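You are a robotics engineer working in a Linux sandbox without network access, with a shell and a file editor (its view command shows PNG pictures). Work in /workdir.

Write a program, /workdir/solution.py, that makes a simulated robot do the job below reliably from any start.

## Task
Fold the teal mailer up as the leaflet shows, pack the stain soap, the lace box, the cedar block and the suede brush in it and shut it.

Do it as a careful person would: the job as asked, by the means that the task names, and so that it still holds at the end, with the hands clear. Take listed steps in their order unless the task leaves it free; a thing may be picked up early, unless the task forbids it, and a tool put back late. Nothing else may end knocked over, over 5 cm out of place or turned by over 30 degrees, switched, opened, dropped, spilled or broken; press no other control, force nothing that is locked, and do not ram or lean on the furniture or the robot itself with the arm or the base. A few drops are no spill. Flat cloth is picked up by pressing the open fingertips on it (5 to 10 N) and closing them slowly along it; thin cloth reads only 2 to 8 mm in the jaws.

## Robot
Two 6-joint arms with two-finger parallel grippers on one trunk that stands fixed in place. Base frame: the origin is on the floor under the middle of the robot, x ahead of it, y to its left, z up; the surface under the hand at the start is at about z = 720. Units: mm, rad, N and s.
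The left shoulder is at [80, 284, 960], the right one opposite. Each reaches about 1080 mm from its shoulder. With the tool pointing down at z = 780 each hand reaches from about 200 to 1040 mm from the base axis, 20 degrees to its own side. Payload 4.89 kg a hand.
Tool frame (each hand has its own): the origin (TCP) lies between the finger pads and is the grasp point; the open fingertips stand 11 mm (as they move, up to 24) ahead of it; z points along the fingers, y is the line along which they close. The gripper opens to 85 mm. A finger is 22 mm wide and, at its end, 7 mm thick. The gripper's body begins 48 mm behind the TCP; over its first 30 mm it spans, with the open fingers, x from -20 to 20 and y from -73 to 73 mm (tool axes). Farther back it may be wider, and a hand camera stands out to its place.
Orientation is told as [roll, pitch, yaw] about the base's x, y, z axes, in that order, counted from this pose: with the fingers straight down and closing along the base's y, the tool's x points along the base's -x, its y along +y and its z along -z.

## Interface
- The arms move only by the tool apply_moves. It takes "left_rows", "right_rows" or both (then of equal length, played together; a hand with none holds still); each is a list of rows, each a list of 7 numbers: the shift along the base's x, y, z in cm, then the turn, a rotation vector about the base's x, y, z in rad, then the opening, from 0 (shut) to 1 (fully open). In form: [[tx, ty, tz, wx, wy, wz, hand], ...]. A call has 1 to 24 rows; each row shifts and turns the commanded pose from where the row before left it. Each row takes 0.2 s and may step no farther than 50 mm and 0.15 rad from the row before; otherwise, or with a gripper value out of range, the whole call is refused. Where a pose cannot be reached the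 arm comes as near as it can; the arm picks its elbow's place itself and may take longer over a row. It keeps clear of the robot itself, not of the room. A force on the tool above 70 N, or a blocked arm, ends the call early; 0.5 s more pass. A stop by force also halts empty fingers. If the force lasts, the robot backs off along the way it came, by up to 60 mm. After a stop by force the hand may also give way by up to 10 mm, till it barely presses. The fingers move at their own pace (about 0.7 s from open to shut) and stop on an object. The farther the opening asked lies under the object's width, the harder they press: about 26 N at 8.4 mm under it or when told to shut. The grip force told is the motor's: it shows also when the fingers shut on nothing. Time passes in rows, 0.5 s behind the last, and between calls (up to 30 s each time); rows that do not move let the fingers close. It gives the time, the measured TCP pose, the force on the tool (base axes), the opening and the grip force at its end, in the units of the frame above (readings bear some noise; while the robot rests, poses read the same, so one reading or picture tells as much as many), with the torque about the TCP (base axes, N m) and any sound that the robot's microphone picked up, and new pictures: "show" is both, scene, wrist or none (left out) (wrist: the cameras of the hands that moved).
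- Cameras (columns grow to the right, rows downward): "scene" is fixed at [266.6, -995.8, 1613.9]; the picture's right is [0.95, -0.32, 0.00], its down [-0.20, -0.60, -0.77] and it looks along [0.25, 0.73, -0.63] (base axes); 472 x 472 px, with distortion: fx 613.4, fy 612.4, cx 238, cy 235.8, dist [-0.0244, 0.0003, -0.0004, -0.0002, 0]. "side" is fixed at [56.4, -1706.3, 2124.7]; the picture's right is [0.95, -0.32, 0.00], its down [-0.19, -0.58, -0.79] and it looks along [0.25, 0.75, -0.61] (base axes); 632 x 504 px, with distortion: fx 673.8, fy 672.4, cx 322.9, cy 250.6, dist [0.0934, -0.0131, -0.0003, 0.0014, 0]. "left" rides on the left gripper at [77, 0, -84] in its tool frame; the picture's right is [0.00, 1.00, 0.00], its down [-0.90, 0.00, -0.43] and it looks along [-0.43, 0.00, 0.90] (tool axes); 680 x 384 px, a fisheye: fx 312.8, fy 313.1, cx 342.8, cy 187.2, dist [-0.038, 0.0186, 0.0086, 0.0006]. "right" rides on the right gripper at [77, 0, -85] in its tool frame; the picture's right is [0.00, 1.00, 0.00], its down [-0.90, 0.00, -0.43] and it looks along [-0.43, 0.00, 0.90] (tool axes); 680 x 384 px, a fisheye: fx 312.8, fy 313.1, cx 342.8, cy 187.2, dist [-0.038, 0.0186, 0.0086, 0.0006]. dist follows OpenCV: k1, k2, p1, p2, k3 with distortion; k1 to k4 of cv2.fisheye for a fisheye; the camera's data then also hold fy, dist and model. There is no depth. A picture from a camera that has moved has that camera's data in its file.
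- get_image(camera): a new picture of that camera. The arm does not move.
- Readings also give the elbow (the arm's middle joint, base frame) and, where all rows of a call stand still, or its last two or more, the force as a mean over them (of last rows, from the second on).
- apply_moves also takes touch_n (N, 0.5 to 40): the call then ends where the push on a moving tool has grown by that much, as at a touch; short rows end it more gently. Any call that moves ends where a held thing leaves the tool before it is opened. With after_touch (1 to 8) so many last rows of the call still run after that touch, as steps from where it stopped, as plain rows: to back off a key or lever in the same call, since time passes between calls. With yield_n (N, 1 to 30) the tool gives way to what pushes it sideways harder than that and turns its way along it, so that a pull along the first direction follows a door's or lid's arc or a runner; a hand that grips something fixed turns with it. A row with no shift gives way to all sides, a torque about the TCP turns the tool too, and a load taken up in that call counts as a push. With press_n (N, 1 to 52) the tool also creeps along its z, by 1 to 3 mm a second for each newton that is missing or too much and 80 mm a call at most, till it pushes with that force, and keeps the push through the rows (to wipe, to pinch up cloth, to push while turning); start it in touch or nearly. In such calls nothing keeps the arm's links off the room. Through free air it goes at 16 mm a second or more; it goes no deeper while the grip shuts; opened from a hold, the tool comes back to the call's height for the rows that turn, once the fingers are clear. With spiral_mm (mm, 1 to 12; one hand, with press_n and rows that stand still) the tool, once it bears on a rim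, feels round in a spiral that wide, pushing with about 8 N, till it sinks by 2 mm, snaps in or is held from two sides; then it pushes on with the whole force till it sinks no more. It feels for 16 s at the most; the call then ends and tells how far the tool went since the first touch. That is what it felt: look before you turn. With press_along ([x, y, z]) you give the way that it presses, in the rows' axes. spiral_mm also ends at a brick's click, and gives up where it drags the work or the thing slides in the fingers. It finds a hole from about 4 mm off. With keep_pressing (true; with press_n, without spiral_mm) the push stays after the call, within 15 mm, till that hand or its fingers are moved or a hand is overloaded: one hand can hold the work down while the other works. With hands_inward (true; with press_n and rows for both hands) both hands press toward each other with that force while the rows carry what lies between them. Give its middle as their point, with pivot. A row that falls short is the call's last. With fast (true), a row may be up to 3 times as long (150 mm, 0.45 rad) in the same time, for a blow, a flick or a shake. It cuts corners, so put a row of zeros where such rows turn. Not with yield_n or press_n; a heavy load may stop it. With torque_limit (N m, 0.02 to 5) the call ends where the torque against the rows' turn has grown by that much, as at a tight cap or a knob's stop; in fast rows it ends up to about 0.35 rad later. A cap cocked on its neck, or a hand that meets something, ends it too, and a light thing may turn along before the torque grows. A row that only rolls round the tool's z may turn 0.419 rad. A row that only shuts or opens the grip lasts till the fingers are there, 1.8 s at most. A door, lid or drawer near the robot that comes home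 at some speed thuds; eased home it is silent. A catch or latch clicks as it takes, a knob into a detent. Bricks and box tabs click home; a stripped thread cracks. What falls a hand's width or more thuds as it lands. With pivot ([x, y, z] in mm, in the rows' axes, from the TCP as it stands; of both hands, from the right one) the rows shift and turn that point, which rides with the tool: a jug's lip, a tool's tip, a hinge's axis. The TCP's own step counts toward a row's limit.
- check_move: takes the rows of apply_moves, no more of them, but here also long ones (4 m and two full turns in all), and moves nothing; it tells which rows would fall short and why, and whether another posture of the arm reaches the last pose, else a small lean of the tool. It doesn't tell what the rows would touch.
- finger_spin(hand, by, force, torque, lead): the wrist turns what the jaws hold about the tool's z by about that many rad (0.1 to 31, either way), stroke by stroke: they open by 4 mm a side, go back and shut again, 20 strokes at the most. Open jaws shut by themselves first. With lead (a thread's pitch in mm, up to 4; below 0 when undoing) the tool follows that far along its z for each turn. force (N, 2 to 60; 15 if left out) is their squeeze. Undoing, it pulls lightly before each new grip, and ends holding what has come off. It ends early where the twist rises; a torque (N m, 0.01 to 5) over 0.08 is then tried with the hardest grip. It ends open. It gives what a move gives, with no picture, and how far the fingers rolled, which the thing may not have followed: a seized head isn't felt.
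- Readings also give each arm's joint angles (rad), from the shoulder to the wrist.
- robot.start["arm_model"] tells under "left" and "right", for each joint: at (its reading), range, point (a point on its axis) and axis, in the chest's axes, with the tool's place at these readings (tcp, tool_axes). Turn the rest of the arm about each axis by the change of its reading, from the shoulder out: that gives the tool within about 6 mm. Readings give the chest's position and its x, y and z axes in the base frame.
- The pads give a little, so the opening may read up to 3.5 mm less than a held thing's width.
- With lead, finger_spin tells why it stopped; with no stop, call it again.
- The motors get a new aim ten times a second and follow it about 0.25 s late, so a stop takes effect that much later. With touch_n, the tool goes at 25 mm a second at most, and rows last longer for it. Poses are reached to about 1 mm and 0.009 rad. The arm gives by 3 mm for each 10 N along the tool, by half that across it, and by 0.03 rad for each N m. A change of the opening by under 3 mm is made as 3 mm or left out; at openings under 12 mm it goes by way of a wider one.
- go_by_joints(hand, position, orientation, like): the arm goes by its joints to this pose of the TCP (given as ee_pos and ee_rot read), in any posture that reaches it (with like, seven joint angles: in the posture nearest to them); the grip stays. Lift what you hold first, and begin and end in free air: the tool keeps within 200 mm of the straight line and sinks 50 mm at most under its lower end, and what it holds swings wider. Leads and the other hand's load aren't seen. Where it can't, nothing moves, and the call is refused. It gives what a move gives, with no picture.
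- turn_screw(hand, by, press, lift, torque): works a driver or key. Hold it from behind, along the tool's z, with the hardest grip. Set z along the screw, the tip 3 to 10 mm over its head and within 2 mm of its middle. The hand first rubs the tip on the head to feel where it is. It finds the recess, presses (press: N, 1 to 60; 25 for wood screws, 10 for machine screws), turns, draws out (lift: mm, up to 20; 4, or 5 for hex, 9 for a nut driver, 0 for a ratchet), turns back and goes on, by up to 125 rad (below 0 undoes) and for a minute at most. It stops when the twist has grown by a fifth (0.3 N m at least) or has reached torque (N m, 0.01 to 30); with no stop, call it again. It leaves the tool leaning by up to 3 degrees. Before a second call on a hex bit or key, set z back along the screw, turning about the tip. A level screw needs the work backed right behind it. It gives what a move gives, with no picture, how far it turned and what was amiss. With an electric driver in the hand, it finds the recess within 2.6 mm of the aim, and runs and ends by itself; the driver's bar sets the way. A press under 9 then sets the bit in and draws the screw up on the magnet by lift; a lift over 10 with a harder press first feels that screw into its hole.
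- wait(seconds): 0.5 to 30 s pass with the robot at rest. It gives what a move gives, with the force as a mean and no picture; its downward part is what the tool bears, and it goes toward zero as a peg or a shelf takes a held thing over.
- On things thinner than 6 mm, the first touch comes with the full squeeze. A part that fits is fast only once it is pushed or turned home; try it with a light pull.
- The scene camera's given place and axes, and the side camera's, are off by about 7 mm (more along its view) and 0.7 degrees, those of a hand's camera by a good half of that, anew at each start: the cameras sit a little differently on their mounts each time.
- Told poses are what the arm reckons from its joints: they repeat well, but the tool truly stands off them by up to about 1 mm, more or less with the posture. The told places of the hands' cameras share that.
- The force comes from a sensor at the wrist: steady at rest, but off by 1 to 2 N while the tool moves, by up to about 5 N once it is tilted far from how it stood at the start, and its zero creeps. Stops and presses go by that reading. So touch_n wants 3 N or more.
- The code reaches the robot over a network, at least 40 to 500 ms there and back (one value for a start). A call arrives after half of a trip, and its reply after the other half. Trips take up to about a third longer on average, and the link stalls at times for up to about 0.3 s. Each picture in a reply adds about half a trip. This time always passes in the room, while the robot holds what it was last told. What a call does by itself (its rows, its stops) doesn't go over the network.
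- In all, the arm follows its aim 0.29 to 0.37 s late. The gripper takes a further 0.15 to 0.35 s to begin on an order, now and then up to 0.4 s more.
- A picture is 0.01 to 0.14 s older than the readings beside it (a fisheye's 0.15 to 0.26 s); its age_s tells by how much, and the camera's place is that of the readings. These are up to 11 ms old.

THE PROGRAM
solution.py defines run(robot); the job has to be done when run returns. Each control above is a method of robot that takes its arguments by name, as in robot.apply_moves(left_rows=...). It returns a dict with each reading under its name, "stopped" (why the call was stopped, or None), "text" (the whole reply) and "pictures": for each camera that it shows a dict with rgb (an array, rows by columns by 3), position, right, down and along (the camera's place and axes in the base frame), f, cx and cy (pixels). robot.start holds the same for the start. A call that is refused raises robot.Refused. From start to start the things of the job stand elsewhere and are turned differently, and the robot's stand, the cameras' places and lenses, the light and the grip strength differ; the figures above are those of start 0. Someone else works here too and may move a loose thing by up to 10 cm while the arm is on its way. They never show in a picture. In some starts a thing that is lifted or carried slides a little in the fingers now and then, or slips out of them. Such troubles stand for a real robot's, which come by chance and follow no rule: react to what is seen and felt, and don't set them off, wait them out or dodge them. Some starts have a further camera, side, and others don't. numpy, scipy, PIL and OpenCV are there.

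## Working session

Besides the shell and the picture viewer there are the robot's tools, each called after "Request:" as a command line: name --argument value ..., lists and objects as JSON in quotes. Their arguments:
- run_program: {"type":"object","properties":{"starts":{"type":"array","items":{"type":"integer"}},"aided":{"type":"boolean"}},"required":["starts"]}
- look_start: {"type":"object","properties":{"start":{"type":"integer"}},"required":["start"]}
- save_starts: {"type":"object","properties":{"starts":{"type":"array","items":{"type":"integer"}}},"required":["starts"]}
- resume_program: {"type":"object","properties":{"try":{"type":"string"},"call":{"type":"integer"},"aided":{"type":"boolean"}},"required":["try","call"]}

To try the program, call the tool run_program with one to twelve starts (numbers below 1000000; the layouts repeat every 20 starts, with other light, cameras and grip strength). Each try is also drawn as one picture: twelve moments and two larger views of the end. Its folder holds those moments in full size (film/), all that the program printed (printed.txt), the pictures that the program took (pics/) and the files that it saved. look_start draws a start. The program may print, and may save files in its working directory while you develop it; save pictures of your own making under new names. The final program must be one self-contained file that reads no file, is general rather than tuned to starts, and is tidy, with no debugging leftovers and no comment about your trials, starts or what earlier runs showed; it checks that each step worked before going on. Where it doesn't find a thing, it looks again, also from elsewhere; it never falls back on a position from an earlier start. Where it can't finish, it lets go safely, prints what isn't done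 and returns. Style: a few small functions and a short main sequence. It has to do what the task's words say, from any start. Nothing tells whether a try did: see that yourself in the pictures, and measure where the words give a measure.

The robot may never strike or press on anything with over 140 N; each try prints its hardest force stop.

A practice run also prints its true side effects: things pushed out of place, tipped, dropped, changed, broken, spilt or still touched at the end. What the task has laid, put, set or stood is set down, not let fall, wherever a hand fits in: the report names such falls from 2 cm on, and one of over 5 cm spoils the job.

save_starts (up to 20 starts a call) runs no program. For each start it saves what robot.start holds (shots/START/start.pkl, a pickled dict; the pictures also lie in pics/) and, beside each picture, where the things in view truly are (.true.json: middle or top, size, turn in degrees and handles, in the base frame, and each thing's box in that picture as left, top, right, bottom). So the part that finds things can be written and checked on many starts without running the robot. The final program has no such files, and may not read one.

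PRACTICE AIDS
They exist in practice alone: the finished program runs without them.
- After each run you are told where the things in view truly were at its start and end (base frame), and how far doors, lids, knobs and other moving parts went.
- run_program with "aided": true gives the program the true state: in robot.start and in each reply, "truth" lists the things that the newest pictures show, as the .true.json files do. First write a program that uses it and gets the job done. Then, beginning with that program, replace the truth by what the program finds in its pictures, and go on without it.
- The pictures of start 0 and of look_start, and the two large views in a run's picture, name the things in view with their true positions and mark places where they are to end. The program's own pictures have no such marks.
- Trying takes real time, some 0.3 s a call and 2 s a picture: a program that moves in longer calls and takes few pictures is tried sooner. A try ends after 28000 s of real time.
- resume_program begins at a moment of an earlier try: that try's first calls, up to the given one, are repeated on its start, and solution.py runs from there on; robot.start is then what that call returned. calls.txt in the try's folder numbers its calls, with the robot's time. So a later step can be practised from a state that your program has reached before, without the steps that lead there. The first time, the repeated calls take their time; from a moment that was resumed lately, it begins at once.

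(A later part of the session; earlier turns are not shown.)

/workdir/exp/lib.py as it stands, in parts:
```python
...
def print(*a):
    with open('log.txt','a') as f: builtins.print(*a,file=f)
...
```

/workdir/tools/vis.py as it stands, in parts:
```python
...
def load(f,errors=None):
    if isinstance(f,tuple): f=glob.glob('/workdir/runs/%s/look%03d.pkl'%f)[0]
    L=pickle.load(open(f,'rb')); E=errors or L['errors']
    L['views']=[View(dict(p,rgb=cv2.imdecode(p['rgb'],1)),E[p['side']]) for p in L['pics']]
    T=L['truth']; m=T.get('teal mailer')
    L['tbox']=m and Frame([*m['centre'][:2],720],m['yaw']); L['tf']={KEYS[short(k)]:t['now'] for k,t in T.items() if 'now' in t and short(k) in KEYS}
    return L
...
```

Request:
run_program --starts '[16,7,2,6]' --aided true

```text
start 16: the program ran to its end; ended at 933 s after 466 calls; force stops 0; side effects: none; picture: runs/044_start16/film.png
truly, at the start (base frame, mm): teal mailer middle [565.0, 46.0, 721.0], turned -81.0 degrees; stain soap middle [596.0, 380.0, 738.0], turned -105.0 degrees; teal mailer inside top [569.0, 46.0, 723.0], turned -81.0 degrees; lace box middle [669.0, 364.0, 737.0], turned -111.0 degrees; cedar block middle [737.0, 334.0, 737.0], turned -105.0 degrees; suede brush middle [810.0, 318.0, 737.0], turned -111.0 degrees; teal mailer right back ear middle [672.0, -62.0, 721.0], turned to 0.0 degrees (shut 90.0, open 0.0); teal mailer right outer wall middle [585.0, -80.0, 721.0], turned to 0.0 degrees (shut 90.0, open 0.0); teal mailer right wall top middle [590.0, -112.0, 721.0], turned to 0.0 degrees (shut 90.0, open 0.0); teal mailer right inner wall middle [595.0, -144.0, 721.0], turned to 0.0 degrees (shut 90.0, open 0.0); teal mailer right lid wing middle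 [761.0, -34.0, 721.0], turned to 0.0 degrees (shut 90.0, open 0.0); teal mailer right front ear middle [496.0, -89.0, 721.0], turned to -0.0 degrees (shut 90.0, open 0.0); teal mailer back wall middle [655.0, 59.0, 721.0], turned to -0.0 degrees (shut 90.0, open 0.0); goods board middle [703.0, 349.0, 724.0], turned -108.0 degrees; teal mailer lid middle [743.0, 73.0, 721.0], turned to 0.0 degrees (shut 90.0, open 0.0); teal mailer front wall middle [476.0, 32.0, 721.0], turned to 0.0 degrees (shut 90.0, open 0.0)
truly, at the end (base frame, mm): teal mailer middle [548.0, -84.0, 721.0], turned -91.0 degrees; stain soap middle [579.0, -41.0, 732.0], turned -90.0 degrees; teal mailer inside top [552.0, -84.0, 723.0], turned -91.0 degrees; lace box middle [579.0, -128.0, 731.0], turned -92.0 degrees; cedar block middle [521.0, -124.0, 731.0], turned -92.0 degrees; suede brush middle [523.0, -47.0, 731.0], turned -91.0 degrees; teal mailer right wall top middle [546.0, -179.0, 780.0], turned to 79.7 degrees (shut 90.0, open 0.0); teal mailer left wall top middle [549.0, 12.0, 780.0], turned to 86.4 degrees (shut 90.0, open 0.0); teal mailer left front ear middle [514.0, 12.0, 750.0], turned to 89.5 degrees (shut 90.0, open 0.0); teal mailer right front ear middle [512.0, -178.0, 750.0], turned to 89.5 degrees (shut 90.0, open 0.0); teal mailer left lid wing middle [549.0, 2.0, 756.0], turned to 93.8 degrees (shut 90.0, open 0.0); teal mailer right lid wing middle [546.0, -168.0, 756.0], turned to 96.7 degrees (shut 90.0, open 0.0); teal mailer right outer wall middle [546.0, -182.0, 751.0], turned to 89.6 degrees (shut 90.0, open 0.0); teal mailer left outer wall middle [549.0, 15.0, 751.0], turned to 89.5 degrees (shut 90.0, open 0.0); teal mailer right inner wall middle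 [546.0, -175.0, 752.0], turned to 99.5 degrees (shut 90.0, open 0.0); teal mailer left inner wall middle [549.0, 8.0, 751.0], turned to 92.9 degrees (shut 90.0, open 0.0)
truly, parts that move: teal mailer right back ear turns from 90 (shut) to 0 (open) degrees: 0 at the start, -5.5 to 156.6 on the way, 89.6 at the end; teal mailer right outer wall turns from 90 (shut) to 0 (open) degrees: 0 at the start, 0 to 90.5 on the way, 89.6 at the end; teal mailer right wall top turns from 90 (shut) to 0 (open) degrees: 0 at the start, 0 to 80.2 on the way, 79.7 at the end; teal mailer right inner wall turns from 90 (shut) to 0 (open) degrees: 0 at the start, 0 to 137.8 on the way, 99.5 at the end; teal mailer right lid wing turns from 90 (shut) to 0 (open) degrees: 0 at the start, 0 to 169.4 on the way, 96.7 at the end; teal mailer right front ear turns from 90 (shut) to 0 (open) degrees: -0 at the start, -0.3 to 160.8 on the way, 89.5 at the end; teal mailer back wall turns from 90 (shut) to 0 (open) degrees: -0 at the start, -0 to 138.2 on the way, 91.2 at the end; teal mailer lid turns from 90 (shut) to 0 (open) degrees: 0 at the start, -37.2 to 91.1 on the way, 91 at the end
front_wall: the panel slipped off the fingers
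pack: the suede brush slipped out of the fingers
The mailer is folded, packed and shut.

start 7: the program ran to its end; ended at 837 s after 453 calls; force stops 0; side effects: none; picture: runs/044_start7/film.png
truly, at the start (base frame, mm): teal mailer middle [464.0, 8.0, 721.0], turned -87.0 degrees; stain soap middle [722.0, 366.0, 738.0], turned 76.0 degrees; teal mailer inside top [468.0, 9.0, 723.0], turned -87.0 degrees; lace box middle [649.0, 380.0, 737.0], turned 70.0 degrees; cedar block middle [580.0, 409.0, 737.0], turned 76.0 degrees; suede brush middle [507.0, 423.0, 737.0], turned 70.0 degrees; teal mailer back wall middle [555.0, 13.0, 721.0], turned to -0.0 degrees (shut 90.0, open 0.0); teal mailer lid middle [643.0, 18.0, 721.0], turned to -0.0 degrees (shut 90.0, open 0.0); teal mailer right back ear middle [560.0, -109.0, 721.0], turned to 0.0 degrees (shut 90.0, open 0.0); teal mailer right lid wing middle [651.0, -90.0, 721.0], turned to 0.0 degrees (shut 90.0, open 0.0); goods board middle [614.0, 395.0, 724.0], turned 73.0 degrees; teal mailer left back ear middle [546.0, 135.0, 721.0], turned to 0.0 degrees (shut 90.0, open 0.0); teal mailer right outer wall middle [471.0, -119.0, 721.0], turned to 0.0 degrees (shut 90.0, open 0.0); teal mailer left lid wing middle [638.0, 127.0, 721.0], turned to 0.0 degrees (shut 90.0, open 0.0); teal mailer tuck flap middle [728.0, 23.0, 721.0], turned to -0.0 degrees (shut 90.0, open 0.0); teal mailer left outer wall middle [457.0, 136.0, 721.0], turned to 0.0 degrees (shut 90.0, open 0.0)
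truly, at the end (base frame, mm): teal mailer middle [546.0, -86.0, 721.0], turned -92.0 degrees; stain soap middle [576.0, -44.0, 732.0], turned 88.0 degrees; teal mailer inside top [550.0, -86.0, 723.0], turned -92.0 degrees; lace box middle [575.0, -127.0, 731.0], turned 89.0 degrees; cedar block middle [518.0, -128.0, 731.0], turned 88.0 degrees; suede brush middle [522.0, -48.0, 731.0], turned 87.0 degrees; teal mailer left wall top middle [549.0, 10.0, 780.0], turned to 84.3 degrees (shut 90.0, open 0.0); teal mailer right wall top middle [544.0, -181.0, 780.0], turned to 82.0 degrees (shut 90.0, open 0.0); teal mailer left front ear middle [514.0, 10.0, 750.0], turned to 89.5 degrees (shut 90.0, open 0.0); teal mailer right front ear middle [509.0, -180.0, 750.0], turned to 89.5 degrees (shut 90.0, open 0.0); teal mailer left lid wing middle [548.0, 0.0, 756.0], turned to 94.5 degrees (shut 90.0, open 0.0); teal mailer left outer wall middle [549.0, 13.0, 751.0], turned to 89.5 degrees (shut 90.0, open 0.0); teal mailer right lid wing middle [544.0, -171.0, 756.0], turned to 95.3 degrees (shut 90.0, open 0.0); teal mailer right outer wall middle [544.0, -184.0, 751.0], turned to 89.6 degrees (shut 90.0, open 0.0); teal mailer left inner wall middle [549.0, 6.0, 752.0], turned to 95.0 degrees (shut 90.0, open 0.0); teal mailer right inner wall middle [544.0, -177.0, 752.0], turned to 97.2 degrees (shut 90.0, open 0.0)
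truly, parts that move: teal mailer back wall turns from 90 (shut) to 0 (open) degrees: -0 at the start, -0 to 138.4 on the way, 91.3 at the end; teal mailer lid turns from 90 (shut) to 0 (open) degrees: -0 at the start, -38 to 91 on the way, 90.9 at the end; teal mailer right back ear turns from 90 (shut) to 0 (open) degrees: 0 at the start, -5.8 to 155.8 on the way, 89.6 at the end; teal mailer right lid wing turns from 90 (shut) to 0 (open) degrees: 0 at the start, 0 to 168.7 on the way, 95.3 at the end; teal mailer left back ear turns from 90 (shut) to 0 (open) degrees: 0 at the start, -5.8 to 157.3 on the way, 89.5 at the end; teal mailer right outer wall turns from 90 (shut) to 0 (open) degrees: 0 at the start, 0 to 90.6 on the way, 89.6 at the end; teal mailer left lid wing turns from 90 (shut) to 0 (open) degrees: 0 at the start, 0 to 167.5 on the way, 94.5 at the end; teal mailer tuck flap turns from 90 (shut) to 0 (open) degrees: -0 at the start, -0 to 114 on the way, 88.7 at the end
front_wall: the panel slipped off the fingers
lift_lid: the panel slipped off the fingers
The mailer is folded, packed and shut.

start 2: the program ran to its end; ended at 989 s after 487 calls; force stops 0; side effects: none; picture: runs/044_start2/film.png
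truly, at the start (base frame, mm): teal mailer middle [335.0, -191.0, 721.0], turned -124.0 degrees; stain soap middle [435.0, 159.0, 738.0], turned 39.0 degrees; teal mailer inside top [338.0, -193.0, 723.0], turned -124.0 degrees; lace box middle [385.0, 214.0, 737.0], turned 33.0 degrees; cedar block middle [347.0, 279.0, 737.0], turned 39.0 degrees; suede brush middle [298.0, 334.0, 737.0], turned 33.0 degrees; leaflet middle [758.0, -92.0, 853.0], turned -103.0 degrees; teal mailer left lid wing middle [546.0, -202.0, 721.0], turned to 0.0 degrees (shut 90.0, open 0.0); teal mailer left back ear middle [477.0, -139.0, 721.0], turned to 0.0 degrees (shut 90.0, open 0.0); teal mailer tuck flap middle [555.0, -338.0, 721.0], turned to -0.0 degrees (shut 90.0, open 0.0); teal mailer lid middle [484.0, -291.0, 721.0], turned to 0.0 degrees (shut 90.0, open 0.0); teal mailer left inner wall middle [442.0, -32.0, 721.0], turned to 0.0 degrees (shut 90.0, open 0.0); teal mailer left wall top middle [424.0, -58.0, 721.0], turned to 0.0 degrees (shut 90.0, open 0.0); teal mailer left outer wall middle [406.0, -85.0, 721.0], turned to 0.0 degrees (shut 90.0, open 0.0); teal mailer back wall middle [410.0, -242.0, 721.0], turned to -0.0 degrees (shut 90.0, open 0.0); teal mailer right lid wing middle [425.0, -382.0, 721.0], turned to 0.0 degrees (shut 90.0, open 0.0)
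truly, at the end (base frame, mm): teal mailer middle [481.0, -215.0, 721.0], turned -92.0 degrees; stain soap middle [508.0, -174.0, 732.0], turned -92.0 degrees; teal mailer inside top [485.0, -215.0, 723.0], turned -92.0 degrees; lace box middle [512.0, -258.0, 731.0], turned -92.0 degrees; cedar block middle [452.0, -264.0, 731.0], turned -92.0 degrees; suede brush middle [298.0, 334.0, 737.0], turned 33.0 degrees; yellow t-shirt middle [411.0, -721.0, 751.0], its own corners (two of the hem, then the upper outer ends) [[383.0, -755.0, 722.0], [394.0, -697.0, 721.0], [379.0, -635.0, 721.0], [448.0, -769.0, 721.0]], the middle of its top edge [427.0, -665.0, 742.0], 20% lying open; goods board middle [366.0, 247.0, 724.0], turned 36.0 degrees; teal mailer right lid wing middle [539.0, -302.0, 844.0], turned to 96.6 degrees (shut 90.0, open 0.0); teal mailer right wall top middle [478.0, -310.0, 780.0], turned to 82.4 degrees (shut 90.0, open 0.0); teal mailer right front ear middle [444.0, -309.0, 749.0], turned to 89.5 degrees (shut 90.0, open 0.0); teal mailer right outer wall middle [478.0, -314.0, 751.0], turned to 89.6 degrees (shut 90.0, open 0.0); teal mailer right inner wall middle [478.0, -307.0, 752.0], turned to 96.8 degrees (shut 90.0, open 0.0); teal mailer right back ear middle [512.0, -311.0, 749.0], turned to 89.5 degrees (shut 90.0, open 0.0); teal mailer tuck flap middle [561.0, -218.0, 910.0], turned to 65.7 degrees (shut 90.0, open 0.0); teal mailer lid middle [562.0, -218.0, 836.0], turned to -18.4 degrees (shut 90.0, open 0.0)
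truly, parts that move: teal mailer left lid wing turns from 90 (shut) to 0 (open) degrees: 0 at the start, -0.5 to 169.7 on the way, 96.5 at the end; teal mailer left back ear turns from 90 (shut) to 0 (open) degrees: 0 at the start, -6 to 157.4 on the way, 89.5 at the end; teal mailer tuck flap turns from 90 (shut) to 0 (open) degrees: -0 at the start, -0 to 112.9 on the way, 65.7 at the end; teal mailer lid turns from 90 (shut) to 0 (open) degrees: 0 at the start, -36.5 to 19.6 on the way, -18.4 at the end; teal mailer left inner wall turns from 90 (shut) to 0 (open) degrees: 0 at the start, 0 to 130.1 on the way, 94.1 at the end; teal mailer left wall top turns from 90 (shut) to 0 (open) degrees: 0 at the start, -0.4 to 85.3 on the way, 85.1 at the end; teal mailer left outer wall turns from 90 (shut) to 0 (open) degrees: 0 at the start, 0 to 90.4 on the way, 89.5 at the end; teal mailer back wall turns from 90 (shut) to 0 (open) degrees: -0 at the start, -0 to 138.5 on the way, 90.2 at the end
front_wall: the panel slipped off the fingers
front_wall: the panel slipped off the fingers
pack: a place is out of reach
pack: a place is out of reach
pack: a place is out of reach
pack: a place is out of reach
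pack: a place is out of reach
pack: a place is out of reach
Not finished: the suede brush cannot be packed.

start 6: the program ran to its end; ended at 733 s after 419 calls; force stops 0; side effects: none; picture: runs/044_start6/film.png
truly, at the start (base frame, mm): teal mailer middle [641.0, -176.0, 721.0], turned -93.0 degrees; stain soap middle [678.0, 164.0, 738.0], turned 19.0 degrees; teal mailer inside top [645.0, -176.0, 723.0], turned -93.0 degrees; lace box middle [649.0, 233.0, 737.0], turned 13.0 degrees; cedar block middle [636.0, 306.0, 737.0], turned 19.0 degrees; suede brush middle [608.0, 375.0, 737.0], turned 13.0 degrees; teal mailer front wall middle [551.0, -172.0, 721.0], turned to 0.0 degrees (shut 90.0, open 0.0); goods board middle [643.0, 269.0, 724.0], turned 16.0 degrees; teal mailer left front ear middle [557.0, -50.0, 721.0], turned to -0.0 degrees (shut 90.0, open 0.0); teal mailer left outer wall middle [647.0, -48.0, 721.0], turned to 0.0 degrees (shut 90.0, open 0.0); teal mailer right front ear middle [546.0, -294.0, 721.0], turned to -0.0 degrees (shut 90.0, open 0.0); teal mailer left wall top middle [648.0, -16.0, 721.0], turned to 0.0 degrees (shut 90.0, open 0.0); teal mailer right outer wall middle [635.0, -303.0, 721.0], turned to 0.0 degrees (shut 90.0, open 0.0); teal mailer left inner wall middle [650.0, 16.0, 721.0], turned to 0.0 degrees (shut 90.0, open 0.0); teal mailer back wall middle [731.0, -180.0, 721.0], turned to -0.0 degrees (shut 90.0, open 0.0); teal mailer left back ear middle [736.0, -58.0, 721.0], turned to 0.0 degrees (shut 90.0, open 0.0)
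truly, at the end (base frame, mm): teal mailer middle [550.0, -207.0, 721.0], turned -91.0 degrees; stain soap middle [581.0, -166.0, 732.0], turned -89.0 degrees; teal mailer inside top [554.0, -207.0, 723.0], turned -91.0 degrees; lace box middle [581.0, -250.0, 731.0], turned -91.0 degrees; cedar block middle [523.0, -252.0, 731.0], turned -91.0 degrees; suede brush middle [526.0, -172.0, 731.0], turned -90.0 degrees; teal mailer right wall top middle [549.0, -302.0, 780.0], turned to 80.1 degrees (shut 90.0, open 0.0); teal mailer left wall top middle [552.0, -112.0, 780.0], turned to 85.1 degrees (shut 90.0, open 0.0); teal mailer left front ear middle [517.0, -112.0, 750.0], turned to 89.5 degrees (shut 90.0, open 0.0); teal mailer right front ear middle [514.0, -302.0, 750.0], turned to 89.5 degrees (shut 90.0, open 0.0); teal mailer left lid wing middle [552.0, -123.0, 756.0], turned to 96.1 degrees (shut 90.0, open 0.0); teal mailer right lid wing middle [549.0, -292.0, 756.0], turned to 95.6 degrees (shut 90.0, open 0.0); teal mailer left outer wall middle [552.0, -109.0, 751.0], turned to 89.5 degrees (shut 90.0, open 0.0); teal mailer right outer wall middle [549.0, -306.0, 751.0], turned to 89.6 degrees (shut 90.0, open 0.0); teal mailer right inner wall middle [549.0, -299.0, 752.0], turned to 99.1 degrees (shut 90.0, open 0.0); teal mailer left inner wall middle [552.0, -116.0, 752.0], turned to 94.2 degrees (shut 90.0, open 0.0)
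truly, parts that move: teal mailer front wall turns from 90 (shut) to 0 (open) degrees: 0 at the start, 0 to 134.4 on the way, 89.2 at the end; teal mailer left front ear turns from 90 (shut) to 0 (open) degrees: -0 at the start, -0.6 to 160.8 on the way, 89.5 at the end; teal mailer left outer wall turns from 90 (shut) to 0 (open) degrees: 0 at the start, 0 to 90.4 on the way, 89.5 at the end; teal mailer right front ear turns from 90 (shut) to 0 (open) degrees: -0 at the start, -0.6 to 168.5 on the way, 89.5 at the end; teal mailer left wall top turns from 90 (shut) to 0 (open) degrees: 0 at the start, -0.4 to 85.2 on the way, 85.1 at the end; teal mailer right outer wall turns from 90 (shut) to 0 (open) degrees: 0 at the start, 0 to 90.5 on the way, 89.6 at the end; teal mailer left inner wall turns from 90 (shut) to 0 (open) degrees: 0 at the start, 0 to 128.8 on the way, 94.2 at the end; teal mailer back wall turns from 90 (shut) to 0 (open) degrees: -0 at the start, -0 to 139.5 on the way, 91.2 at the end
The mailer is folded, packed and shut.
```

```bash
cd /workdir && G='pushed|peeled|FAILED|STOP|NOTE|NOT SEEN' W=170 ./lg 044 | head -90
```

```text
== 044_start16
 pushed low -0.4 t=49 |l [-21 -129 0] F[-3 -14 2] g0 |r [-10 40 7] F[3 -6 43] g22 
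 FAILED the panel slipped off the fingers t=56 |l [-21 -116 30] F[0 -1 -1] g0 |r [-10 39 7] F[2 -5 43] g21 17:13 36:1
 pushed low -0.6 t=86 |l [-21 -129 0] F[-2 -15 2] g0 |r [-10 40 7] F[2 -6 44] g22 
 peeled t=99 |l [-21 -138 39] F[0 0 0] g0 |r [-10 39 7] F[1 -4 43] g21 17:13 36:15 55:7
 pushed low -0.8 t=170 |l [-40 166 7] F[-3 -7 43] g22 |r [0 302 0] F[-3 15 1] g0 
 peeled t=183 |l [-39 166 7] F[-2 -7 44] g22 |r [0 308 35] F[0 0 0] g0 17:16 36:15 55:15
 pushed low -0.7 t=382 |l [-224 0 0] F[-11 0 3] g0 |r [30 -2 7] F[0 -6 35] g22 
 peeled t=395 |l [-237 0 44] F[0 0 0] g0 |r [30 -2 7] F[1 -5 36] g22 20:11 41:14 62:14
 NOTE t=436 heard: click, click
 pushed low -1.0 t=470 |l [-30 -2 7] F[-6 -4 38] g22 |r [225 -1 0] F[13 -2 1] g0 
 peeled t=482 |l [-30 -2 7] F[-7 -4 38] g22 |r [238 -1 44] F[-1 0 0] g0 20:14 41:15 62:12
 NOTE t=513 heard: click, click
 FAILED the suede brush slipped out of the fingers t=818 |l [-174 -40 42] F[0 -1 1] g23 |r [334 -160 260] F[0 0 0] g85 
 suede#30 h=0 NOT SEEN [808.0, 317.0, 737.0]
 suede#31 h=0 NOT SEEN [808.0, 317.0, 737.0]
The mailer is folded, packed and shut.
== 044_start2
 pushed low -0.6 t=39 |l [-21 -130 0] F[-2 -13 4] g0 |r [-10 39 7] F[2 -4 42] g21 
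 FAILED the panel slipped off the fingers t=46 |l [-21 -116 31] F[0 0 0] g0 |r [-10 38 7] F[1 -3 43] g21 17:13 36:0
 pushed low -0.4 t=67 |l [-20 -130 1] F[1 -13 4] g0 |r [-10 38 7] F[2 -6 42] g21 
 FAILED the panel slipped off the fingers t=82 |l [-20 -105 42] F[0 0 0] g0 |r [-9 39 6] F[4 -1 46] g21 17:11 36:17 55:-0
 pushed low -0.4 t=105 |l [-21 -129 0] F[0 -13 3] g0 |r [-10 39 7] F[1 -3 45] g19 
 peeled t=117 |l [-21 -137 39] F[0 0 0] g0 |r [-10 38 7] F[2 -2 46] g19 24:15 39:20 55:8
 pushed low -0.8 t=190 |l [-40 166 7] F[-7 -6 44] g22 |r [0 303 0] F[0 12 2] g0 
 peeled t=203 |l [-40 165 7] F[-6 -6 44] g22 |r [1 308 35] F[0 0 -1] g0 17:14 36:16 55:17
 pushed low -0.6 t=396 |l [-225 0 0] F[-11 0 4] g0 |r [30 -2 7] F[-5 -5 36] g21 
 peeled t=408 |l [-237 0 44] F[1 0 1] g0 |r [30 -2 7] F[-2 -5 36] g21 20:11 41:13 62:12
 NOTE t=447 heard: click, click
 pushed low -0.9 t=479 |l [-30 -2 7] F[-6 -2 37] g21 |r [226 0 0] F[12 -2 5] g0 
 peeled t=491 |l [-30 -2 7] F[-6 -2 38] g21 |r [238 0 43] F[1 0 1] g0 20:14 41:14 62:13
 NOTE t=520 heard: click, click
 NOTE t=803 left hand out of reach, approached as far as the arm can: row 1 (row 1: the arm would meet the robot's body; short by 25.0 mm and 0.052 rad)
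 FAILED a place is out of reach t=803 |l [-544 -204 82] F[1 0 2] g51 |r [334 -89 260] F[0 0 0] g85 
 suede#30 h=0 NOT SEEN [298.0, 334.0, 737.0]
 suede#31 h=0 NOT SEEN [298.0, 334.0, 737.0]
 NOTE t=836 left hand out of reach, approached as far as the arm can: row 2 (row 2: the arm would meet the robot's body; short by 10.0 mm and 0.0 rad)
 FAILED a place is out of reach t=836 |l [-546 -203 83] F[0 0 2] g51 |r [333 -89 260] F[0 0 -1] g85 
 suede#34 h=0 NOT SEEN [298.0, 334.0, 737.0]
 suede#35 h=0 NOT SEEN [298.0, 334.0, 737.0]
 NOTE t=870 left hand out of reach, approached as far as the arm can: row 2 (row 2: the arm would meet the robot's body; short by 6.0 mm and 0.0 rad)
 FAILED a place is out of reach t=870 |l [-544 -203 78] F[1 0 2] g51 |r [334 -89 260] F[0 0 -1] g85 
 suede#38 h=0 NOT SEEN [298.0, 334.0, 737.0]
 suede#39 h=0 NOT SEEN [298.0, 334.0, 737.0]
 NOTE t=903 left hand out of reach, approached as far as the arm can: row 2 (row 2: the arm would meet the robot's body; short by 8.0 mm and 0.0 rad)
 FAILED a place is out of reach t=903 |l [-545 -203 81] F[1 0 2] g51 |r [334 -89 260] F[0 0 -1] g85 
 suede#42 h=0 NOT SEEN [298.0, 334.0, 737.0]
 suede#43 h=0 NOT SEEN [298.0, 334.0, 737.0]
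 NOTE t=937 left hand out of reach, approached as far as the arm can: row 2 (row 2: the arm would meet the robot's body; short by 6.0 mm and 0.0 rad)
 FAILED a place is out of reach t=937 |l [-544 -204 81] F[1 0 1] g51 |r [334 -89 260] F[0 0 -1] g85 
 suede#46 h=0 NOT SEEN [298.0, 334.0, 737.0]
 suede#47 h=0 NOT SEEN [298.0, 334.0, 737.0]
 NOTE t=969 left hand out of reach, approached as far as the arm can: row 2 (row 2: the arm would meet the robot's body; short by 8.0 mm and 0.0 rad)
 FAILED a place is out of reach t=969 |l [-545 -202 81] F[0 0 1] g54 |r [334 -89 260] F[0 0 0] g85 
 suede#50 h=0 NOT SEEN [298.0, 334.0, 737.0]
 suede#51 h=0 NOT SEEN [298.0, 334.0, 737.0]
Not finished: the suede brush cannot be packed.
== 044_start6
 pushed low -0.9 t=40 |l [-21 -127 0] F[0 -14 3] g0 |r [-9 41 6] F[1 -5 43] g21 
 peeled t=50 |l [-22 -139 39] F[0 0 0] g0 |r [-9 38 6] F[0 -2 42] g22 17:13 36:15 55:21
 pushed low -0.8 t=114 |l [-40 166 7] F[-3 -9 43] g22 |r [1 305 0] F[1 14 2] g0 
 peeled t=126 |l [-40 164 7] F[-3 -9 42] g21 |r [0 304 36] F[-1 0 0] g0 17:15 36:15 55:13
 pushed low -1.4 t=301 |l [-225 0 -1] F[-12 0 4] g0 |r [30 -2 7] F[-2 -5 37] g22 
 peeled t=312 |l [-238 -1 44] F[0 0 0] g0 |r [30 -2 7] F[0 -5 37] g22 20:12 41:13 62:12
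 NOTE t=346 heard: click, click
 pushed low -1.3 t=375 |l [-30 -3 7] F[-4 -6 37] g21 |r [223 0 -1] F[11 -2 3] g0 
 peeled t=387 |l [-30 -3 7] F[-5 -6 36] g21 |r [237 -1 43] F[0 0 0] g0 20:12 41:14 62:14
 NOTE t=419 heard: click, click
The mailer is folded, packed and shut.
== 044_start7
 pushed low -0.9 t=36 |l [-21 -130 0] F[0 -13 2] g0 |r [-10 40 7] F[1 -7 46] g22 
 FAILED the panel slipped off the fingers t=42 |l [-21 -115 29] F[0 0 0] g0 |r [-10 39 7] F[1 -5 46] g22 17:13 36:0
 pushed low -0.9 t=70 |l [-22 -129 0] F[0 -14 3] g0 |r [-10 40 6] F[0 -5 45] g22 
 peeled t=82 |l [-20 -138 39] F[0 0 0] g0 |r [-10 38 6] F[0 -4 44] g22 17:14 36:17 55:4
 pushed low -0.6 t=149 |l [-40 166 7] F[-3 -8 44] g22 |r [0 303 0] F[-1 15 2] g0 
 FAILED the panel slipped off the fingers t=156 |l [-40 165 7] F[-3 -8 44] g22 |r [0 288 24] F[-1 0 0] g0 17:15 36:-1
 pushed low -0.6 t=185 |l [-39 166 7] F[-3 -8 45] g22 |r [-1 303 1] F[-1 14 1] g0 
 peeled t=197 |l [-39 165 7] F[-3 -8 45] g22 |r [0 308 36] F[0 0 -1] g0 17:11 36:11 55:6
 pushed low -1.1 t=384 |l [-225 -1 0] F[-13 1 3] g0 |r [29 -2 7] F[-1 -7 37] g21 
 peeled t=397 |l [-237 0 43] F[-1 1 0] g0 |r [30 -2 7] F[-1 -7 38] g21 20:11 41:15 62:13
 NOTE t=429 heard: click, click
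 pushed low -1.1 t=459 |l [-30 -2 7] F[-4 -6 36] g22 |r [223 -1 0] F[10 -2 2] g0 
 peeled t=470 |l [-30 -2 7] F[-4 -5 36] g21 |r [237 -1 44] F[-1 0 0] g0 20:12 41:14 62:14
 NOTE t=508 heard: click, click
The mailer is folded, packed and shut.
```

```bash
cd /workdir && G='FAILED the panel|look#[2-6] ' W=150 ./lg 044; echo; G='pushed|peeled|FAILED the (panel|fing)' W=150 ./lg 039 | grep -v '\[-22[0-9]\|\[22[0-9]\|\[-23[0-9]\|\[23[0-9]' | head -50; diff <(sed -n '/def peel/,/def crease/p' src/job_v3.py) <(sed -n '/def peel/,/def crease/p' src/job.py)
```

```text
== 044_start16
 FAILED the panel slipped off the fingers t=56 |l [-21 -116 30] F[0 -1 -1] g0 |r [-10 39 7] F[2 -5 43] g21 17:13 36:1
look#2 t=64 n=273 at [567 44] -81 err [1 0.1] 0.2 moved [2 -1] FW=-0/0
look#3 t=128 n=223 at [570 41] -81 err [1.4 0.2] 0.2 moved [3 0] FW=79/80
look#4 t=147 n=223 at [510 -80] -90 err [1.3 0.4] -0.2 moved [0 -2]
look#5 t=214 n=194 at [510 -77] -90 err [0.7 0.2] 0.0 moved [-2 0] BW=56/? TF=23/?
look#6 t=258 n=192 at [510 -76] -90 err [0.4 0.4] 0.1 moved [-2 0] BW=80/?
The mailer is folded, packed and shut.
== 044_start2
 FAILED the panel slipped off the fingers t=46 |l [-21 -116 31] F[0 0 0] g0 |r [-10 38 7] F[1 -3 43] g21 17:13 36:0
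look#2 t=51 n=262 at [335 -194] -124 err [-1.8 0.6] 0.0 moved [2 0] FW=-0/0
 FAILED the panel slipped off the fingers t=82 |l [-20 -105 42] F[0 0 0] g0 |r [-9 39 6] F[4 -1 46] g21 17:11 36:17 55:-0
look#3 t=88 n=261 at [338 -198] -125 err [-1 0.3] -0.2 moved [1 4] FW=10/11
look#4 t=147 n=235 at [339 -200] -125 err [-1.2 0.9] -0.2 moved [1 0] FW=80/80
look#5 t=170 n=232 at [293 -140] -90 err [-0.6 0.8] 0.3 moved [-1 -2]
look#6 t=231 n=235 at [293 -138] -91 err [-0.8 0.9] -0.4 moved [-2 -1] BW=54/? TF=24/23
Not finished: the suede brush cannot be packed.
== 044_start6
look#2 t=77 n=297 at [642 -180] -93 err [-1.2 1.9] -0.2 moved [3 -1] FW=80/80
look#3 t=93 n=298 at [536 -139] -90 err [-0.9 2.7] 0.1 moved [0 -4]
look#4 t=153 n=281 at [536 -137] -90 err [-1.1 2.9] 0.3 moved [-2 -3] BW=53/? TF=21/?
look#5 t=192 n=309 at [535 -135] -90 err [-1.2 3.7] 0.5 moved [-2 -1] BW=78/? DRIFT 2.3
look#6 t=207 n=285 at [536 -209] -90 err [-1.7 4.1] -0.0 moved [0 -4]
The mailer is folded, packed and shut.
== 044_start7
 FAILED the panel slipped off the fingers t=42 |l [-21 -115 29] F[0 0 0] g0 |r [-10 39 7] F[1 -5 46] g22 17:13 36:0
look#2 t=49 n=274 at [464 5] -87 err [-0.7 0.7] 0.1 moved [2 -1] FW=2/2
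look#3 t=110 n=234 at [466 2] -87 err [-0.7 1.1] 0.2 moved [3 -1] FW=80/80
look#4 t=126 n=240 at [471 -81] -90 err [-0.9 1.4] 0.2 moved [1 -3]
 FAILED the panel slipped off the fingers t=156 |l [-40 165 7] F[-3 -8 44] g22 |r [0 288 24] F[-1 0 0] g0 17:15 36:-1
look#5 t=164 n=240 at [470 -77] -90 err [-1.5 1.7] -0.0 moved [-3 -1] BW=-0/? TF=5/?
look#6 t=228 n=218 at [471 -76] -90 err [-0.8 0.4] -0.0 moved [-2 0] BW=55/? TF=27/?
The mailer is folded, packed and shut.

== 039_start0
 pushed low -0.6 t=32 |l [-20 -130 0] F[-1 -15 4] g0 |r [-11 39 7] F[6 -4 41] g22 
 peeled t=39 |l [-21 -138 38] F[-1 -1 -1] g0 |r [-11 39 7] F[7 0 42] g22 24:15 55:23
 pushed low -0.5 t=105 |l [-40 166 7] F[-3 -7 41] g22 |r [0 304 2] F[-2 16 1] g0 
 peeled t=112 |l [-39 164 7] F[-3 -7 41] g22 |r [0 306 36] F[-1 -1 0] g0 24:17 55:14
Not finished: the step 'side wall' does not work.
== 039_start11
 pushed low -0.4 t=33 |l [-20 -125 0] F[3 -15 3] g0 |r [-10 37 7] F[4 8 43] g22 
 FAILED the panel slipped off the fingers t=38 |l [-21 -105 33] F[0 0 0] g0 |r [-10 31 7] F[4 7 43] g22 24:16 55:0
 pushed low -0.6 t=64 |l [-20 -126 1] F[2 -16 2] g0 |r [-10 38 7] F[4 9 42] g21 
 peeled t=70 |l [-20 -142 38] F[-1 1 0] g0 |r [-10 32 7] F[5 8 42] g21 24:9 55:5
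 pushed low -0.6 t=120 |l [-22 -100 0] F[0 -2 3] g0 |r [-10 38 7] F[4 8 44] g21 
 FAILED the fingers missed the panel's edge t=120 |l [-22 -100 0] F[0 -2 3] g0 |r [-10 38 7] F[4 8 44] g21 
 pushed low -0.6 t=150 |l [-21 -99 0] F[0 -1 1] g0 |r [-10 37 7] F[4 5 43] g21 
 FAILED the fingers missed the panel's edge t=150 |l [-21 -99 0] F[0 -1 1] g0 |r [-10 37 7] F[4 5 43] g21 
 pushed low -0.5 t=180 |l [-21 -100 0] F[0 -2 3] g0 |r [-11 38 7] F[4 5 41] g21 
 FAILED the fingers missed the panel's edge t=180 |l [-21 -100 0] F[0 -2 3] g0 |r [-11 38 7] F[4 5 41] g21 
Not finished: the step 'front wall' does not work.
== 039_start16
 pushed low -0.6 t=40 |l [-21 -127 0] F[-2 -15 3] g0 |r [-10 41 7] F[2 -5 41] g21 
 FAILED the panel slipped off the fingers t=43 |l [-21 -120 19] F[0 0 0] g0 |r [-9 38 7] F[3 -2 40] g21 24:-0
 pushed low -0.6 t=76 |l [-22 -127 0] F[-1 -16 2] g0 |r [-9 41 7] F[1 -4 43] g21 
 FAILED the panel slipped off the fingers t=81 |l [-21 -104 38] F[0 0 0] g0 |r [-9 38 7] F[2 -3 42] g21 24:14 55:0
 pushed low -0.5 t=112 |l [-21 -127 0] F[0 -16 2] g0 |r [-10 41 7] F[3 -4 42] g22 
 peeled t=120 |l [-20 -139 39] F[0 0 0] g0 |r [-10 38 7] F[3 -3 42] g22 24:11 55:8
 pushed low -0.9 t=192 |l [-40 166 7] F[-4 -6 43] g22 |r [0 303 0] F[-1 16 3] g0 
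 peeled t=199 |l [-40 166 7] F[-4 -7 43] g22 |r [1 307 35] F[-1 0 0] g0 24:18 55:17
The mailer is folded, packed and shut.
== 039_start18
 pushed low -0.7 t=28 |l [-21 -129 0] F[0 -16 2] g0 |r [-11 39 7] F[2 -3 43] g22 
 peeled t=33 |l [-21 -139 39] F[0 0 1] g0 |r [-10 37 7] F[2 -1 43] g21 24:16 55:7
 pushed low -0.7 t=93 |l [-40 166 7] F[-2 -8 43] g22 |r [0 303 1] F[0 16 1] g0 
 peeled t=99 |l [-40 165 7] F[-1 -8 43] g22 |r [1 307 36] F[0 -1 0] g0 24:17 55:18
The mailer is folded, packed and shut.
== 039_start2
 pushed low -0.5 t=37 |l [-21 -130 0] F[0 -15 2] g0 |r [-10 38 7] F[1 -6 42] g21 
 FAILED the panel slipped off the fingers t=42 |l [-21 -103 42] F[0 0 0] g0 |r [-10 39 7] F[2 -2 42] g21 24:14 55:-0
 pushed low -0.2 t=71 |l [-21 -129 0] F[0 -15 2] g0 |r [-10 38 7] F[2 -6 43] g21 
 peeled t=79 |l [-20 -138 38] F[0 0 1] g0 |r [-10 36 7] F[1 -5 43] g20 24:12 55:8
Not finished: a place is out of reach.
== 039_start4
 pushed low -3.0 t=30 |l [-22 -129 -3] F[-1 -17 5] g0 |r [-9 40 7] F[2 -3 41] g21 
 peeled t=36 |l [-21 -140 39] F[-1 0 1] g0 |r [-8 38 7] F[4 -1 41] g21 24:15 55:10
 pushed low -1.1 t=100 |l [-40 166 7] F[-4 -10 46] g22 |r [0 302 0] F[-2 17 1] g0 
 peeled t=107 |l [-40 166 7] F[-4 -9 46] g22 |r [0 308 35] F[0 1 0] g0 24:19 55:17
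Not finished: the step 'shut lid' does not work.
== 039_start7
 pushed low -0.9 t=37 |l [-21 -128 0] F[-3 -14 3] g0 |r [-9 40 7] F[3 -4 45] g22 
 FAILED the panel slipped off the fingers t=40 |l [-20 -124 19] F[0 1 0] g0 |r [-9 37 7] F[1 -3 41] g22 24:-1
 pushed low -0.6 t=68 |l [-21 -130 0] F[-1 -15 2] g0 |r [-10 39 7] F[1 -5 44] g22 
1c1
<     def peel(self, side, grip, hinge, out, length, start, newtons=16, end=55):
---
>     def peel(self, side, grip, hinge, out, length, start, newtons=14, end=55):
17c17
<         self.pin(-side, grip, 45)
---
>         self.pin(-side, grip, 45 if out[1] else 38)
27,28c27,28
<         feed = 1.0
<         for angles in start + np.array([1, 2.5, 5, 8, 12, 16, 20, 24]), np.linspace(start + 28, end, 8):
---
>         feed = 0.6
>         for angles in np.array_split(np.linspace(start + 1, end, 36), 3):
```

```bash
cd /workdir && W=220 ./lg 041 | head -60; ls exp | tr '\n' ' '; sed -n '/^def run/,$p' runs/041_start16/solution.py | tail -45
```

```text
== 041_start16
survey#0 t=4 n=148 at [564 42] -81 err [-3.6 1.8] 0.4 st[1 0] la[0 -1] ce[-17 -18] su[-19 -15]
gauged#1 t=16 n=264 at [565 46] -81 err [0.1 -0.3] 0.1 cams [2.3 0.2 10.8 0.2 0.1 0.1] [1.8 3.7 -7.8 0 -0 0.4] foot 856/?
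T16 H45 g20 y0 l-2: r54.8 z0.3 | a3.8 slip-0.0 F[14 -1] | a9.7 slip0.0 F[13 -1] | a15.5 slip-0.1 F[13 -2] | a15.7 slip0.0 F[13 -1]
T11 H45 g20 y0 l-2: r55.7 z0.2 | a6.8 slip-4.3 F[10 -2] | a13.2 slip-4.0 F[9 -2] | a19.7 slip-4.3 F[9 -3] | a19.9 slip-4.3 F[10 -2]
T16 H45 g0 y0 l-2: r53.2 z0.3 | a10.9 slip-7.9 F[14 0] | a17.2 slip-7.9 F[13 0] | a23.3 slip-7.7 F[11 -1] | a23.4 slip-7.7 F[11 -1]
T11 H30 g0 y0 l-2: r53.9 z0.3 | a13.3 slip-10.1 F[5 -1] | a18.9 slip-9.3 F[5 -2] | a23.1 slip-7.0 F[5 -2] | a23.1 slip-7.0 F[5 -2]
T14 H45 g0 y0 l-8: r55.1 z1.3 | a13.5 slip-9.9 F[11 1] | a19.5 slip-10.0 F[9 -1] | a26.1 slip-9.9 F[8 -2] | a26.2 slip-9.8 F[7 -2]
T14 H45 g0 y0 l0: r54.2 z-0.0 | a14.8 slip-12.0 F[8 0] | a20.9 slip-11.8 F[6 -1] | a26.6 slip-11.0 F[5 -2] | a26.6 slip-10.9 F[5 -2]
T14 H45 g0 y-90 l-2: r59.5 z0.2 | a16.2 slip-12.4 F[10 1] | a23.5 slip-12.2 F[6 -0] | a29.1 slip-11.1 F[4 -2] | a29.2 slip-11.1 F[4 -2]
T8 H30 g0 y0 l-2: r55.0 z0.4 | a17.4 slip-14.0 F[4 -0] | a21.7 slip-11.9 F[3 -1] | a24.8 slip-7.6 F[5 -1] | a24.8 slip-7.5 F[4 -1]
== 041_start2
survey#0 t=5 n=146 at [333 -190] -124 err [-0.2 2.2] -0.3 st[2 0] la[4 -1] ce[4 -4] su[-5 -4]
gauged#1 t=18 n=252 at [335 -191] -124 err [-0.6 0.1] -0.2 cams [-0.1 0.8 -9.5 0 -0 0.3] [-0 2.6 1.9 0.1 -0.2 0.1] foot 618/?
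T16 H45 g20 y0 l-2: r55.6 z0.3 | a3.4 slip0.1 F[14 -1] | a9.2 slip0.2 F[12 -2] | a15.9 slip0.1 F[13 -3] | a15.9 slip0.1 F[13 -2]
T11 H45 g20 y0 l-2: r56.4 z0.4 | a8.0 slip-4.5 F[9 -2] | a14.1 slip-4.4 F[7 -3] | a21.0 slip-4.5 F[8 -3] | a21.2 slip-4.4 F[8 -2]
T16 H45 g0 y0 l-2: r54.2 z0.2 | a12.1 slip-8.4 F[14 1] | a18.1 slip-8.6 F[11 -1] | a25.0 slip-8.4 F[13 -1] | a25.2 slip-8.4 F[12 -0]
T11 H30 g0 y0 l-2: r55.7 z0.4 | a14.5 slip-11.5 F[10 0] | a20.6 slip-11.3 F[6 -2] | a27.0 slip-10.9 F[6 -3] | a27.1 slip-10.7 F[6 -2]
T14 H45 g0 y0 l-8: r56.9 z1.5 | a17.4 slip-12.8 F[9 0] | a23.1 slip-12.6 F[7 -1] | a28.2 slip-10.7 F[5 -2] | a28.2 slip-10.4 F[5 -2]
T14 H45 g0 y0 l0: r54.6 z-0.2 | a16.8 slip-13.0 F[15 2] | a23.7 slip-12.9 F[9 -0] | a30.5 slip-13.0 F[8 -1] | a30.5 slip-13.0 F[7 -1]
T14 H45 g0 y-90 l-2: r60.9 z0.1 | a18.8 slip-14.4 F[12 1] | a26.1 slip-14.5 F[6 -1] | a32.1 slip-12.9 F[5 -3] | a32.2 slip-12.8 F[5 -2]
T8 H30 g0 y0 l-2: r55.7 z0.3 | a19.7 slip-15.7 F[5 -0] | a25.8 slip-15.1 F[3 -2] | a29.2 slip-11.3 F[3 -2] | a29.2 slip-11.2 F[3 -2]
c1.py e1.py e2.py e3.py e4.py e5.py e6.py e7.py f1.py f2.py g1.py g2.py g3.py g4.py h1.py h2.py lib.py p1.py p2.py r1.py r2.py state.py         if l and 'joints allow' not in l and 'stops so far' not in l and not re.match(r'(time|left_|right_|chest|stopped|truth|pictures?)', l): log('   NOTE t=%.0f' % r['time'], l[:200])

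def restored(robot):
    j = Job(robot); j.box = Frame([528.1409751470258, -89.48382042682667, 720.0], -89.88826385757258); j.folds = {'floor': 0.0, 'front': 82.0, 'back': 81.2, 'lid': 1.8, 'tuck': 25.6, (-1, 'front ear'): 88.3, (-1, 'back ear'): 95.9, (-1, 'wing'): 0.0, (-1, 'outer'): 0.0, (-1, 'top'): 0.0, (-1, 'inner'): 0.0, (1, 'front ear'): 92.0, (1, 'back ear'): 90.9, (1, 'wing'): 0.0, (1, 'outer'): 0.0, (1, 'top'): 0.0, (1, 'inner'): 0.0}
    for s, e in {-1: [5.64, 1.792, 8.853, 0.165, -0.5, -0.012], 1: [-0.114, -0.612, 5.461, -0.19, 0.251, -0.212]}.items(): j.errors[s][:] = e
    j.goods = {g: Frame(*p) for g, p in {'stain soap': ([469.0, 281.0, 746], -68.0), 'lace box': ([537.0, 313.0, 746], -74.0), 'cedar block': ([609.0, 329.0, 746], -68.0), 'suede brush': ([677.0, 361.0, 746], -74.0)}.items()}
    return j
def truth(self, side):
    T = {t['name']: t for c in (NAME[-side], NAME[side]) for t in self.hands.robot.get_image(camera=c).get('truth')}
    return T
def trial(self, side, newtons, hold, gap, yaw, lean, top=20):
        hands, box = self.hands, self.box
        hinge, out, length = np.array([side * 21, -61.5, 1.5]), -V, 57.5
        grip = Frame(box.world(side * 10 * U + 38 * V), -90).pose(8 * Z, gap, -side * 90, -side * 27 * U)
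        outward = box.axes @ out
        def finger(reach, height, angle=0):
            tip = hinge * [1, 1, 0] + height * Z + (8 if yaw else 12) * out + reach * polar(out, Z, angle)
            return box.pose(tip, 0, yaw, lean * out)
        def place(pose):
            return (pose[0] - finger(0, 0)[0]) @ np.c_[outward, Z]
        hands.move({side: [finger(length + 8, 60), finger(length + 8, 4)], -side: [above(grip, 60), above(grip, 6)]})
        zero, edge = hands.force(side), length
        on_table = hands.go(side, finger(length + 8, -4), step=1, touch_n=3)
        low = place(hands.aim[side])[1] - 0.7 if on_table else -3
        self.pin(-side, grip, hold)
        hands.go(side, finger(length + 8, low), finger(edge - 2, low), step=2.5)
        hands.push(side, zero, (-outward, newtons), *[(-Z, 2.5)] * on_table)
        r0, z0 = place(hands.pose(side))
        s = 'T%d H%d g%d y%d l%d: r%.1f z%.1f' % (newtons, hold, gap, yaw, lean, r0, z0)
        reach, low = place(hands.aim[side])
        def rep():
            T = truth(self, side); r, z = place(hands.pose(side)); a = T['teal mailer front wall']['now'] if 'teal mailer front wall' in T else np.nan
            F = (hands.force(side) - zero) @ np.c_[outward, Z]
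            return ' | a%.1f slip%.1f F%s' % (a, z - z0 - 57.5 * np.sin(np.radians(a)), F.round()), T
        for angles in (1, 2.5, 5), (8, 12), (16, top), (top,) * 8:
            hands.go(side, *[finger(reach - 0.5, low, a) for a in angles]); t, T = rep(); s += t
        log(s)
        hands.go(side, finger(reach - 0.5, low, 10), finger(reach, low + 1, 2), finger(length + 10, 2))
        hands.move({side: [finger(length + 10, 60)], -side: [above(grip, 10), above(grip, 60)]})
        m = truth(self, side)['teal mailer']; self.box = Frame([*m['centre'][:2], TABLE], m['yaw'])
def run(robot):
    job = Job(robot); job.survey(); side = job.free_hand()
    for v in (16, 45, 20, 0, -2), (11, 45, 20, 0, -2), (16, 45, 0, 0, -2), (11, 30, 0, 0, -2), (14, 45, 0, 0, -8), (14, 45, 0, 0, 0.5), (14, 45, 0, -90, -2), (8, 30, 0, 0, -2):
        try: trial(job, side, *v)
        except Failed as e: log('FAILED', v, e); job.look()
```

```bash
cd /workdir && ls shots | tr '\n' ' '; python3 - <<'E'
import json,glob,numpy as np
for s in range(20):
    T={}
    for f in glob.glob('shots/%d/pics/*.true.json'%s):
        d=json.load(open(f)); d=d if isinstance(d,list) else d.get('things',d.get('truth',[]))
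        T.update({t['name']:t for t in d})
    o=[]
    for g in("stain soap","lace box","cedar block","suede brush"):
        if g in T:
            c=np.array(T[g]['centre'][:2]); d=c-[60,420]; y=np.radians(T[g]['yaw'])
            o.append('%s(%d,%d) r%d y%d c%.1f'%(g[:2],*c,np.linalg.norm(d),(T[g]['yaw']+135)%180-135,abs(d@[np.cos(y),np.sin(y)])/np.linalg.norm(d)))
    print(s,*o)
E
grep -n "" runs/044_start2/calls.txt | sed -n '385,392p' | cut -c1-150; grep -B3 -A1 'NOTE t=803' runs/044_start2/log.txt | cut -c1-160
```

```text
0 1 10 11 12 13 14 15 16 17 18 19 2 3 4 5 6 7 8 9 0 st(448,165) r464 y-85 c0.6 la(522,176) r522 y-91 c0.5 ce(596,170) r591 y-85 c0.5 su(670,180) r655 y-91 c0.3
1 st(516,216) r499 y37 c0.5 la(468,272) r434 y31 c0.6 ce(432,338) r380 y37 c0.7 su(384,394) r325 y31 c0.8
2 st(435,159) r456 y39 c0.3 la(385,214) r384 y33 c0.4 ce(347,279) r319 y39 c0.4 su(298,334) r253 y33 c0.6
3 st(382,301) r343 y-2 c0.9 la(381,375) r324 y-8 c1.0 ce(396,448) r337 y-2 c1.0 su(395,522) r350 y-8 c0.9
4 st(700,313) r648 y-65 c0.6 la(635,278) r592 y-71 c0.5 ce(563,258) r528 y-65 c0.7 su(498,222) r480 y-71 c0.7
5 st(704,389) r644 y-45 c0.7 la(655,334) r601 y-51 c0.7 ce(594,290) r549 y-45 c0.9 su(545,235) r519 y-51 c0.9
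6 st(678,164) r668 y19 c0.7 la(649,233) r617 y13 c0.9 ce(636,306) r587 y19 c0.9 su(608,375) r549 y13 c1.0
7 st(722,366) r664 y-104 c0.2 la(649,380) r590 y-110 c0.3 ce(580,409) r520 y-104 c0.2 su(507,423) r447 y-110 c0.3
8 st(612,290) r567 y-73 c0.5 la(542,265) r506 y-79 c0.5 ce(468,255) r440 y-73 c0.6 su(398,230) r387 y-79 c0.6
9 st(332,294) r299 y-105 c0.2 la(405,279) r372 y-111 c0.0 ce(472,248) r446 y-105 c0.1 su(545,232) r520 y-111 c0.0
10 st(406,249) r385 y22 c0.7 la(375,317) r331 y16 c0.8 ce(359,390) r300 y22 c0.9 su(328,457) r270 y16 c1.0
11 st(594,328) r541 y-103 c0.1 la(521,341) r467 y-109 c0.2 ce(452,369) r395 y-103 c0.1 su(379,382) r321 y-109 c0.2
12 st(408,275) r377 y-77 c0.6 la(479,297) r436 y-83 c0.4 ce(553,302) r506 y-77 c0.4 su(624,323) r572 y-83 c0.3
13 st(527,296) r483 y-85 c0.3 la(601,307) r552 y-91 c0.2 ce(675,302) r626 y-85 c0.3 su(749,313) r697 y-91 c0.1
14 st(469,281) r431 y-68 c0.7 la(537,313) r488 y-74 c0.5 ce(609,329) r556 y-68 c0.5 su(677,361) r619 y-74 c0.4
15 st(584,260) r547 y-58 c0.8 la(523,217) r505 y-64 c0.8 ce(454,188) r457 y-58 c0.9 su(394,145) r432 y-64 c0.9
16 st(596,380) r537 y-105 c0.2 la(669,364) r611 y-111 c0.3 ce(737,334) r682 y-105 c0.1 su(810,318) r756 y-111 c0.2
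17 st(447,331) r397 y-100 c0.1 la(521,322) r471 y-106 c0.1 ce(592,298) r545 y-100 c0.1 su(666,290) r619 y-106 c0.1
18 st(384,308) r342 y-60 c0.8 la(446,349) r392 y-66 c0.6 ce(516,376) r458 y-60 c0.6 su(578,416) r518 y-66 c0.4
19 st(539,186) r533 y-15 c1.0 la(554,259) r519 y-21 c1.0 ce(584,327) r532 y-15 c1.0 su(599,400) r539 y-21 c0.9
385:385 795.9 s apply_moves
386:386 797.2 s wait
387:387 797.5 s get_image
388:388 799.4 s apply_moves
389:389 800.7 s wait
390:390 801.0 s get_image
391:391 802.7 s apply_moves
392:392 804.6 s apply_moves
  cedar#27 h=0 sc 86 at [ 49 -28] -1 err [-0.8  0.4] -1 z731
  suede#28 h=150 sc 79 at [-544 -203] -55 err [-0.5  1.1] 0 z737
  suede#29 h=70 sc 76 at [-544 -204] -58 err [-1.4  0.6] -3 z737
   NOTE t=803 left hand out of reach, approached as far as the arm can: row 1 (row 1: the arm would meet the robot's body; short by 25.0 mm and 0.052 rad)
  FAILED a place is out of reach t=803 |l [-544 -204   82] F[1 0 2] g51 |r [334 -89 260] F[0 0 0] g85 
```

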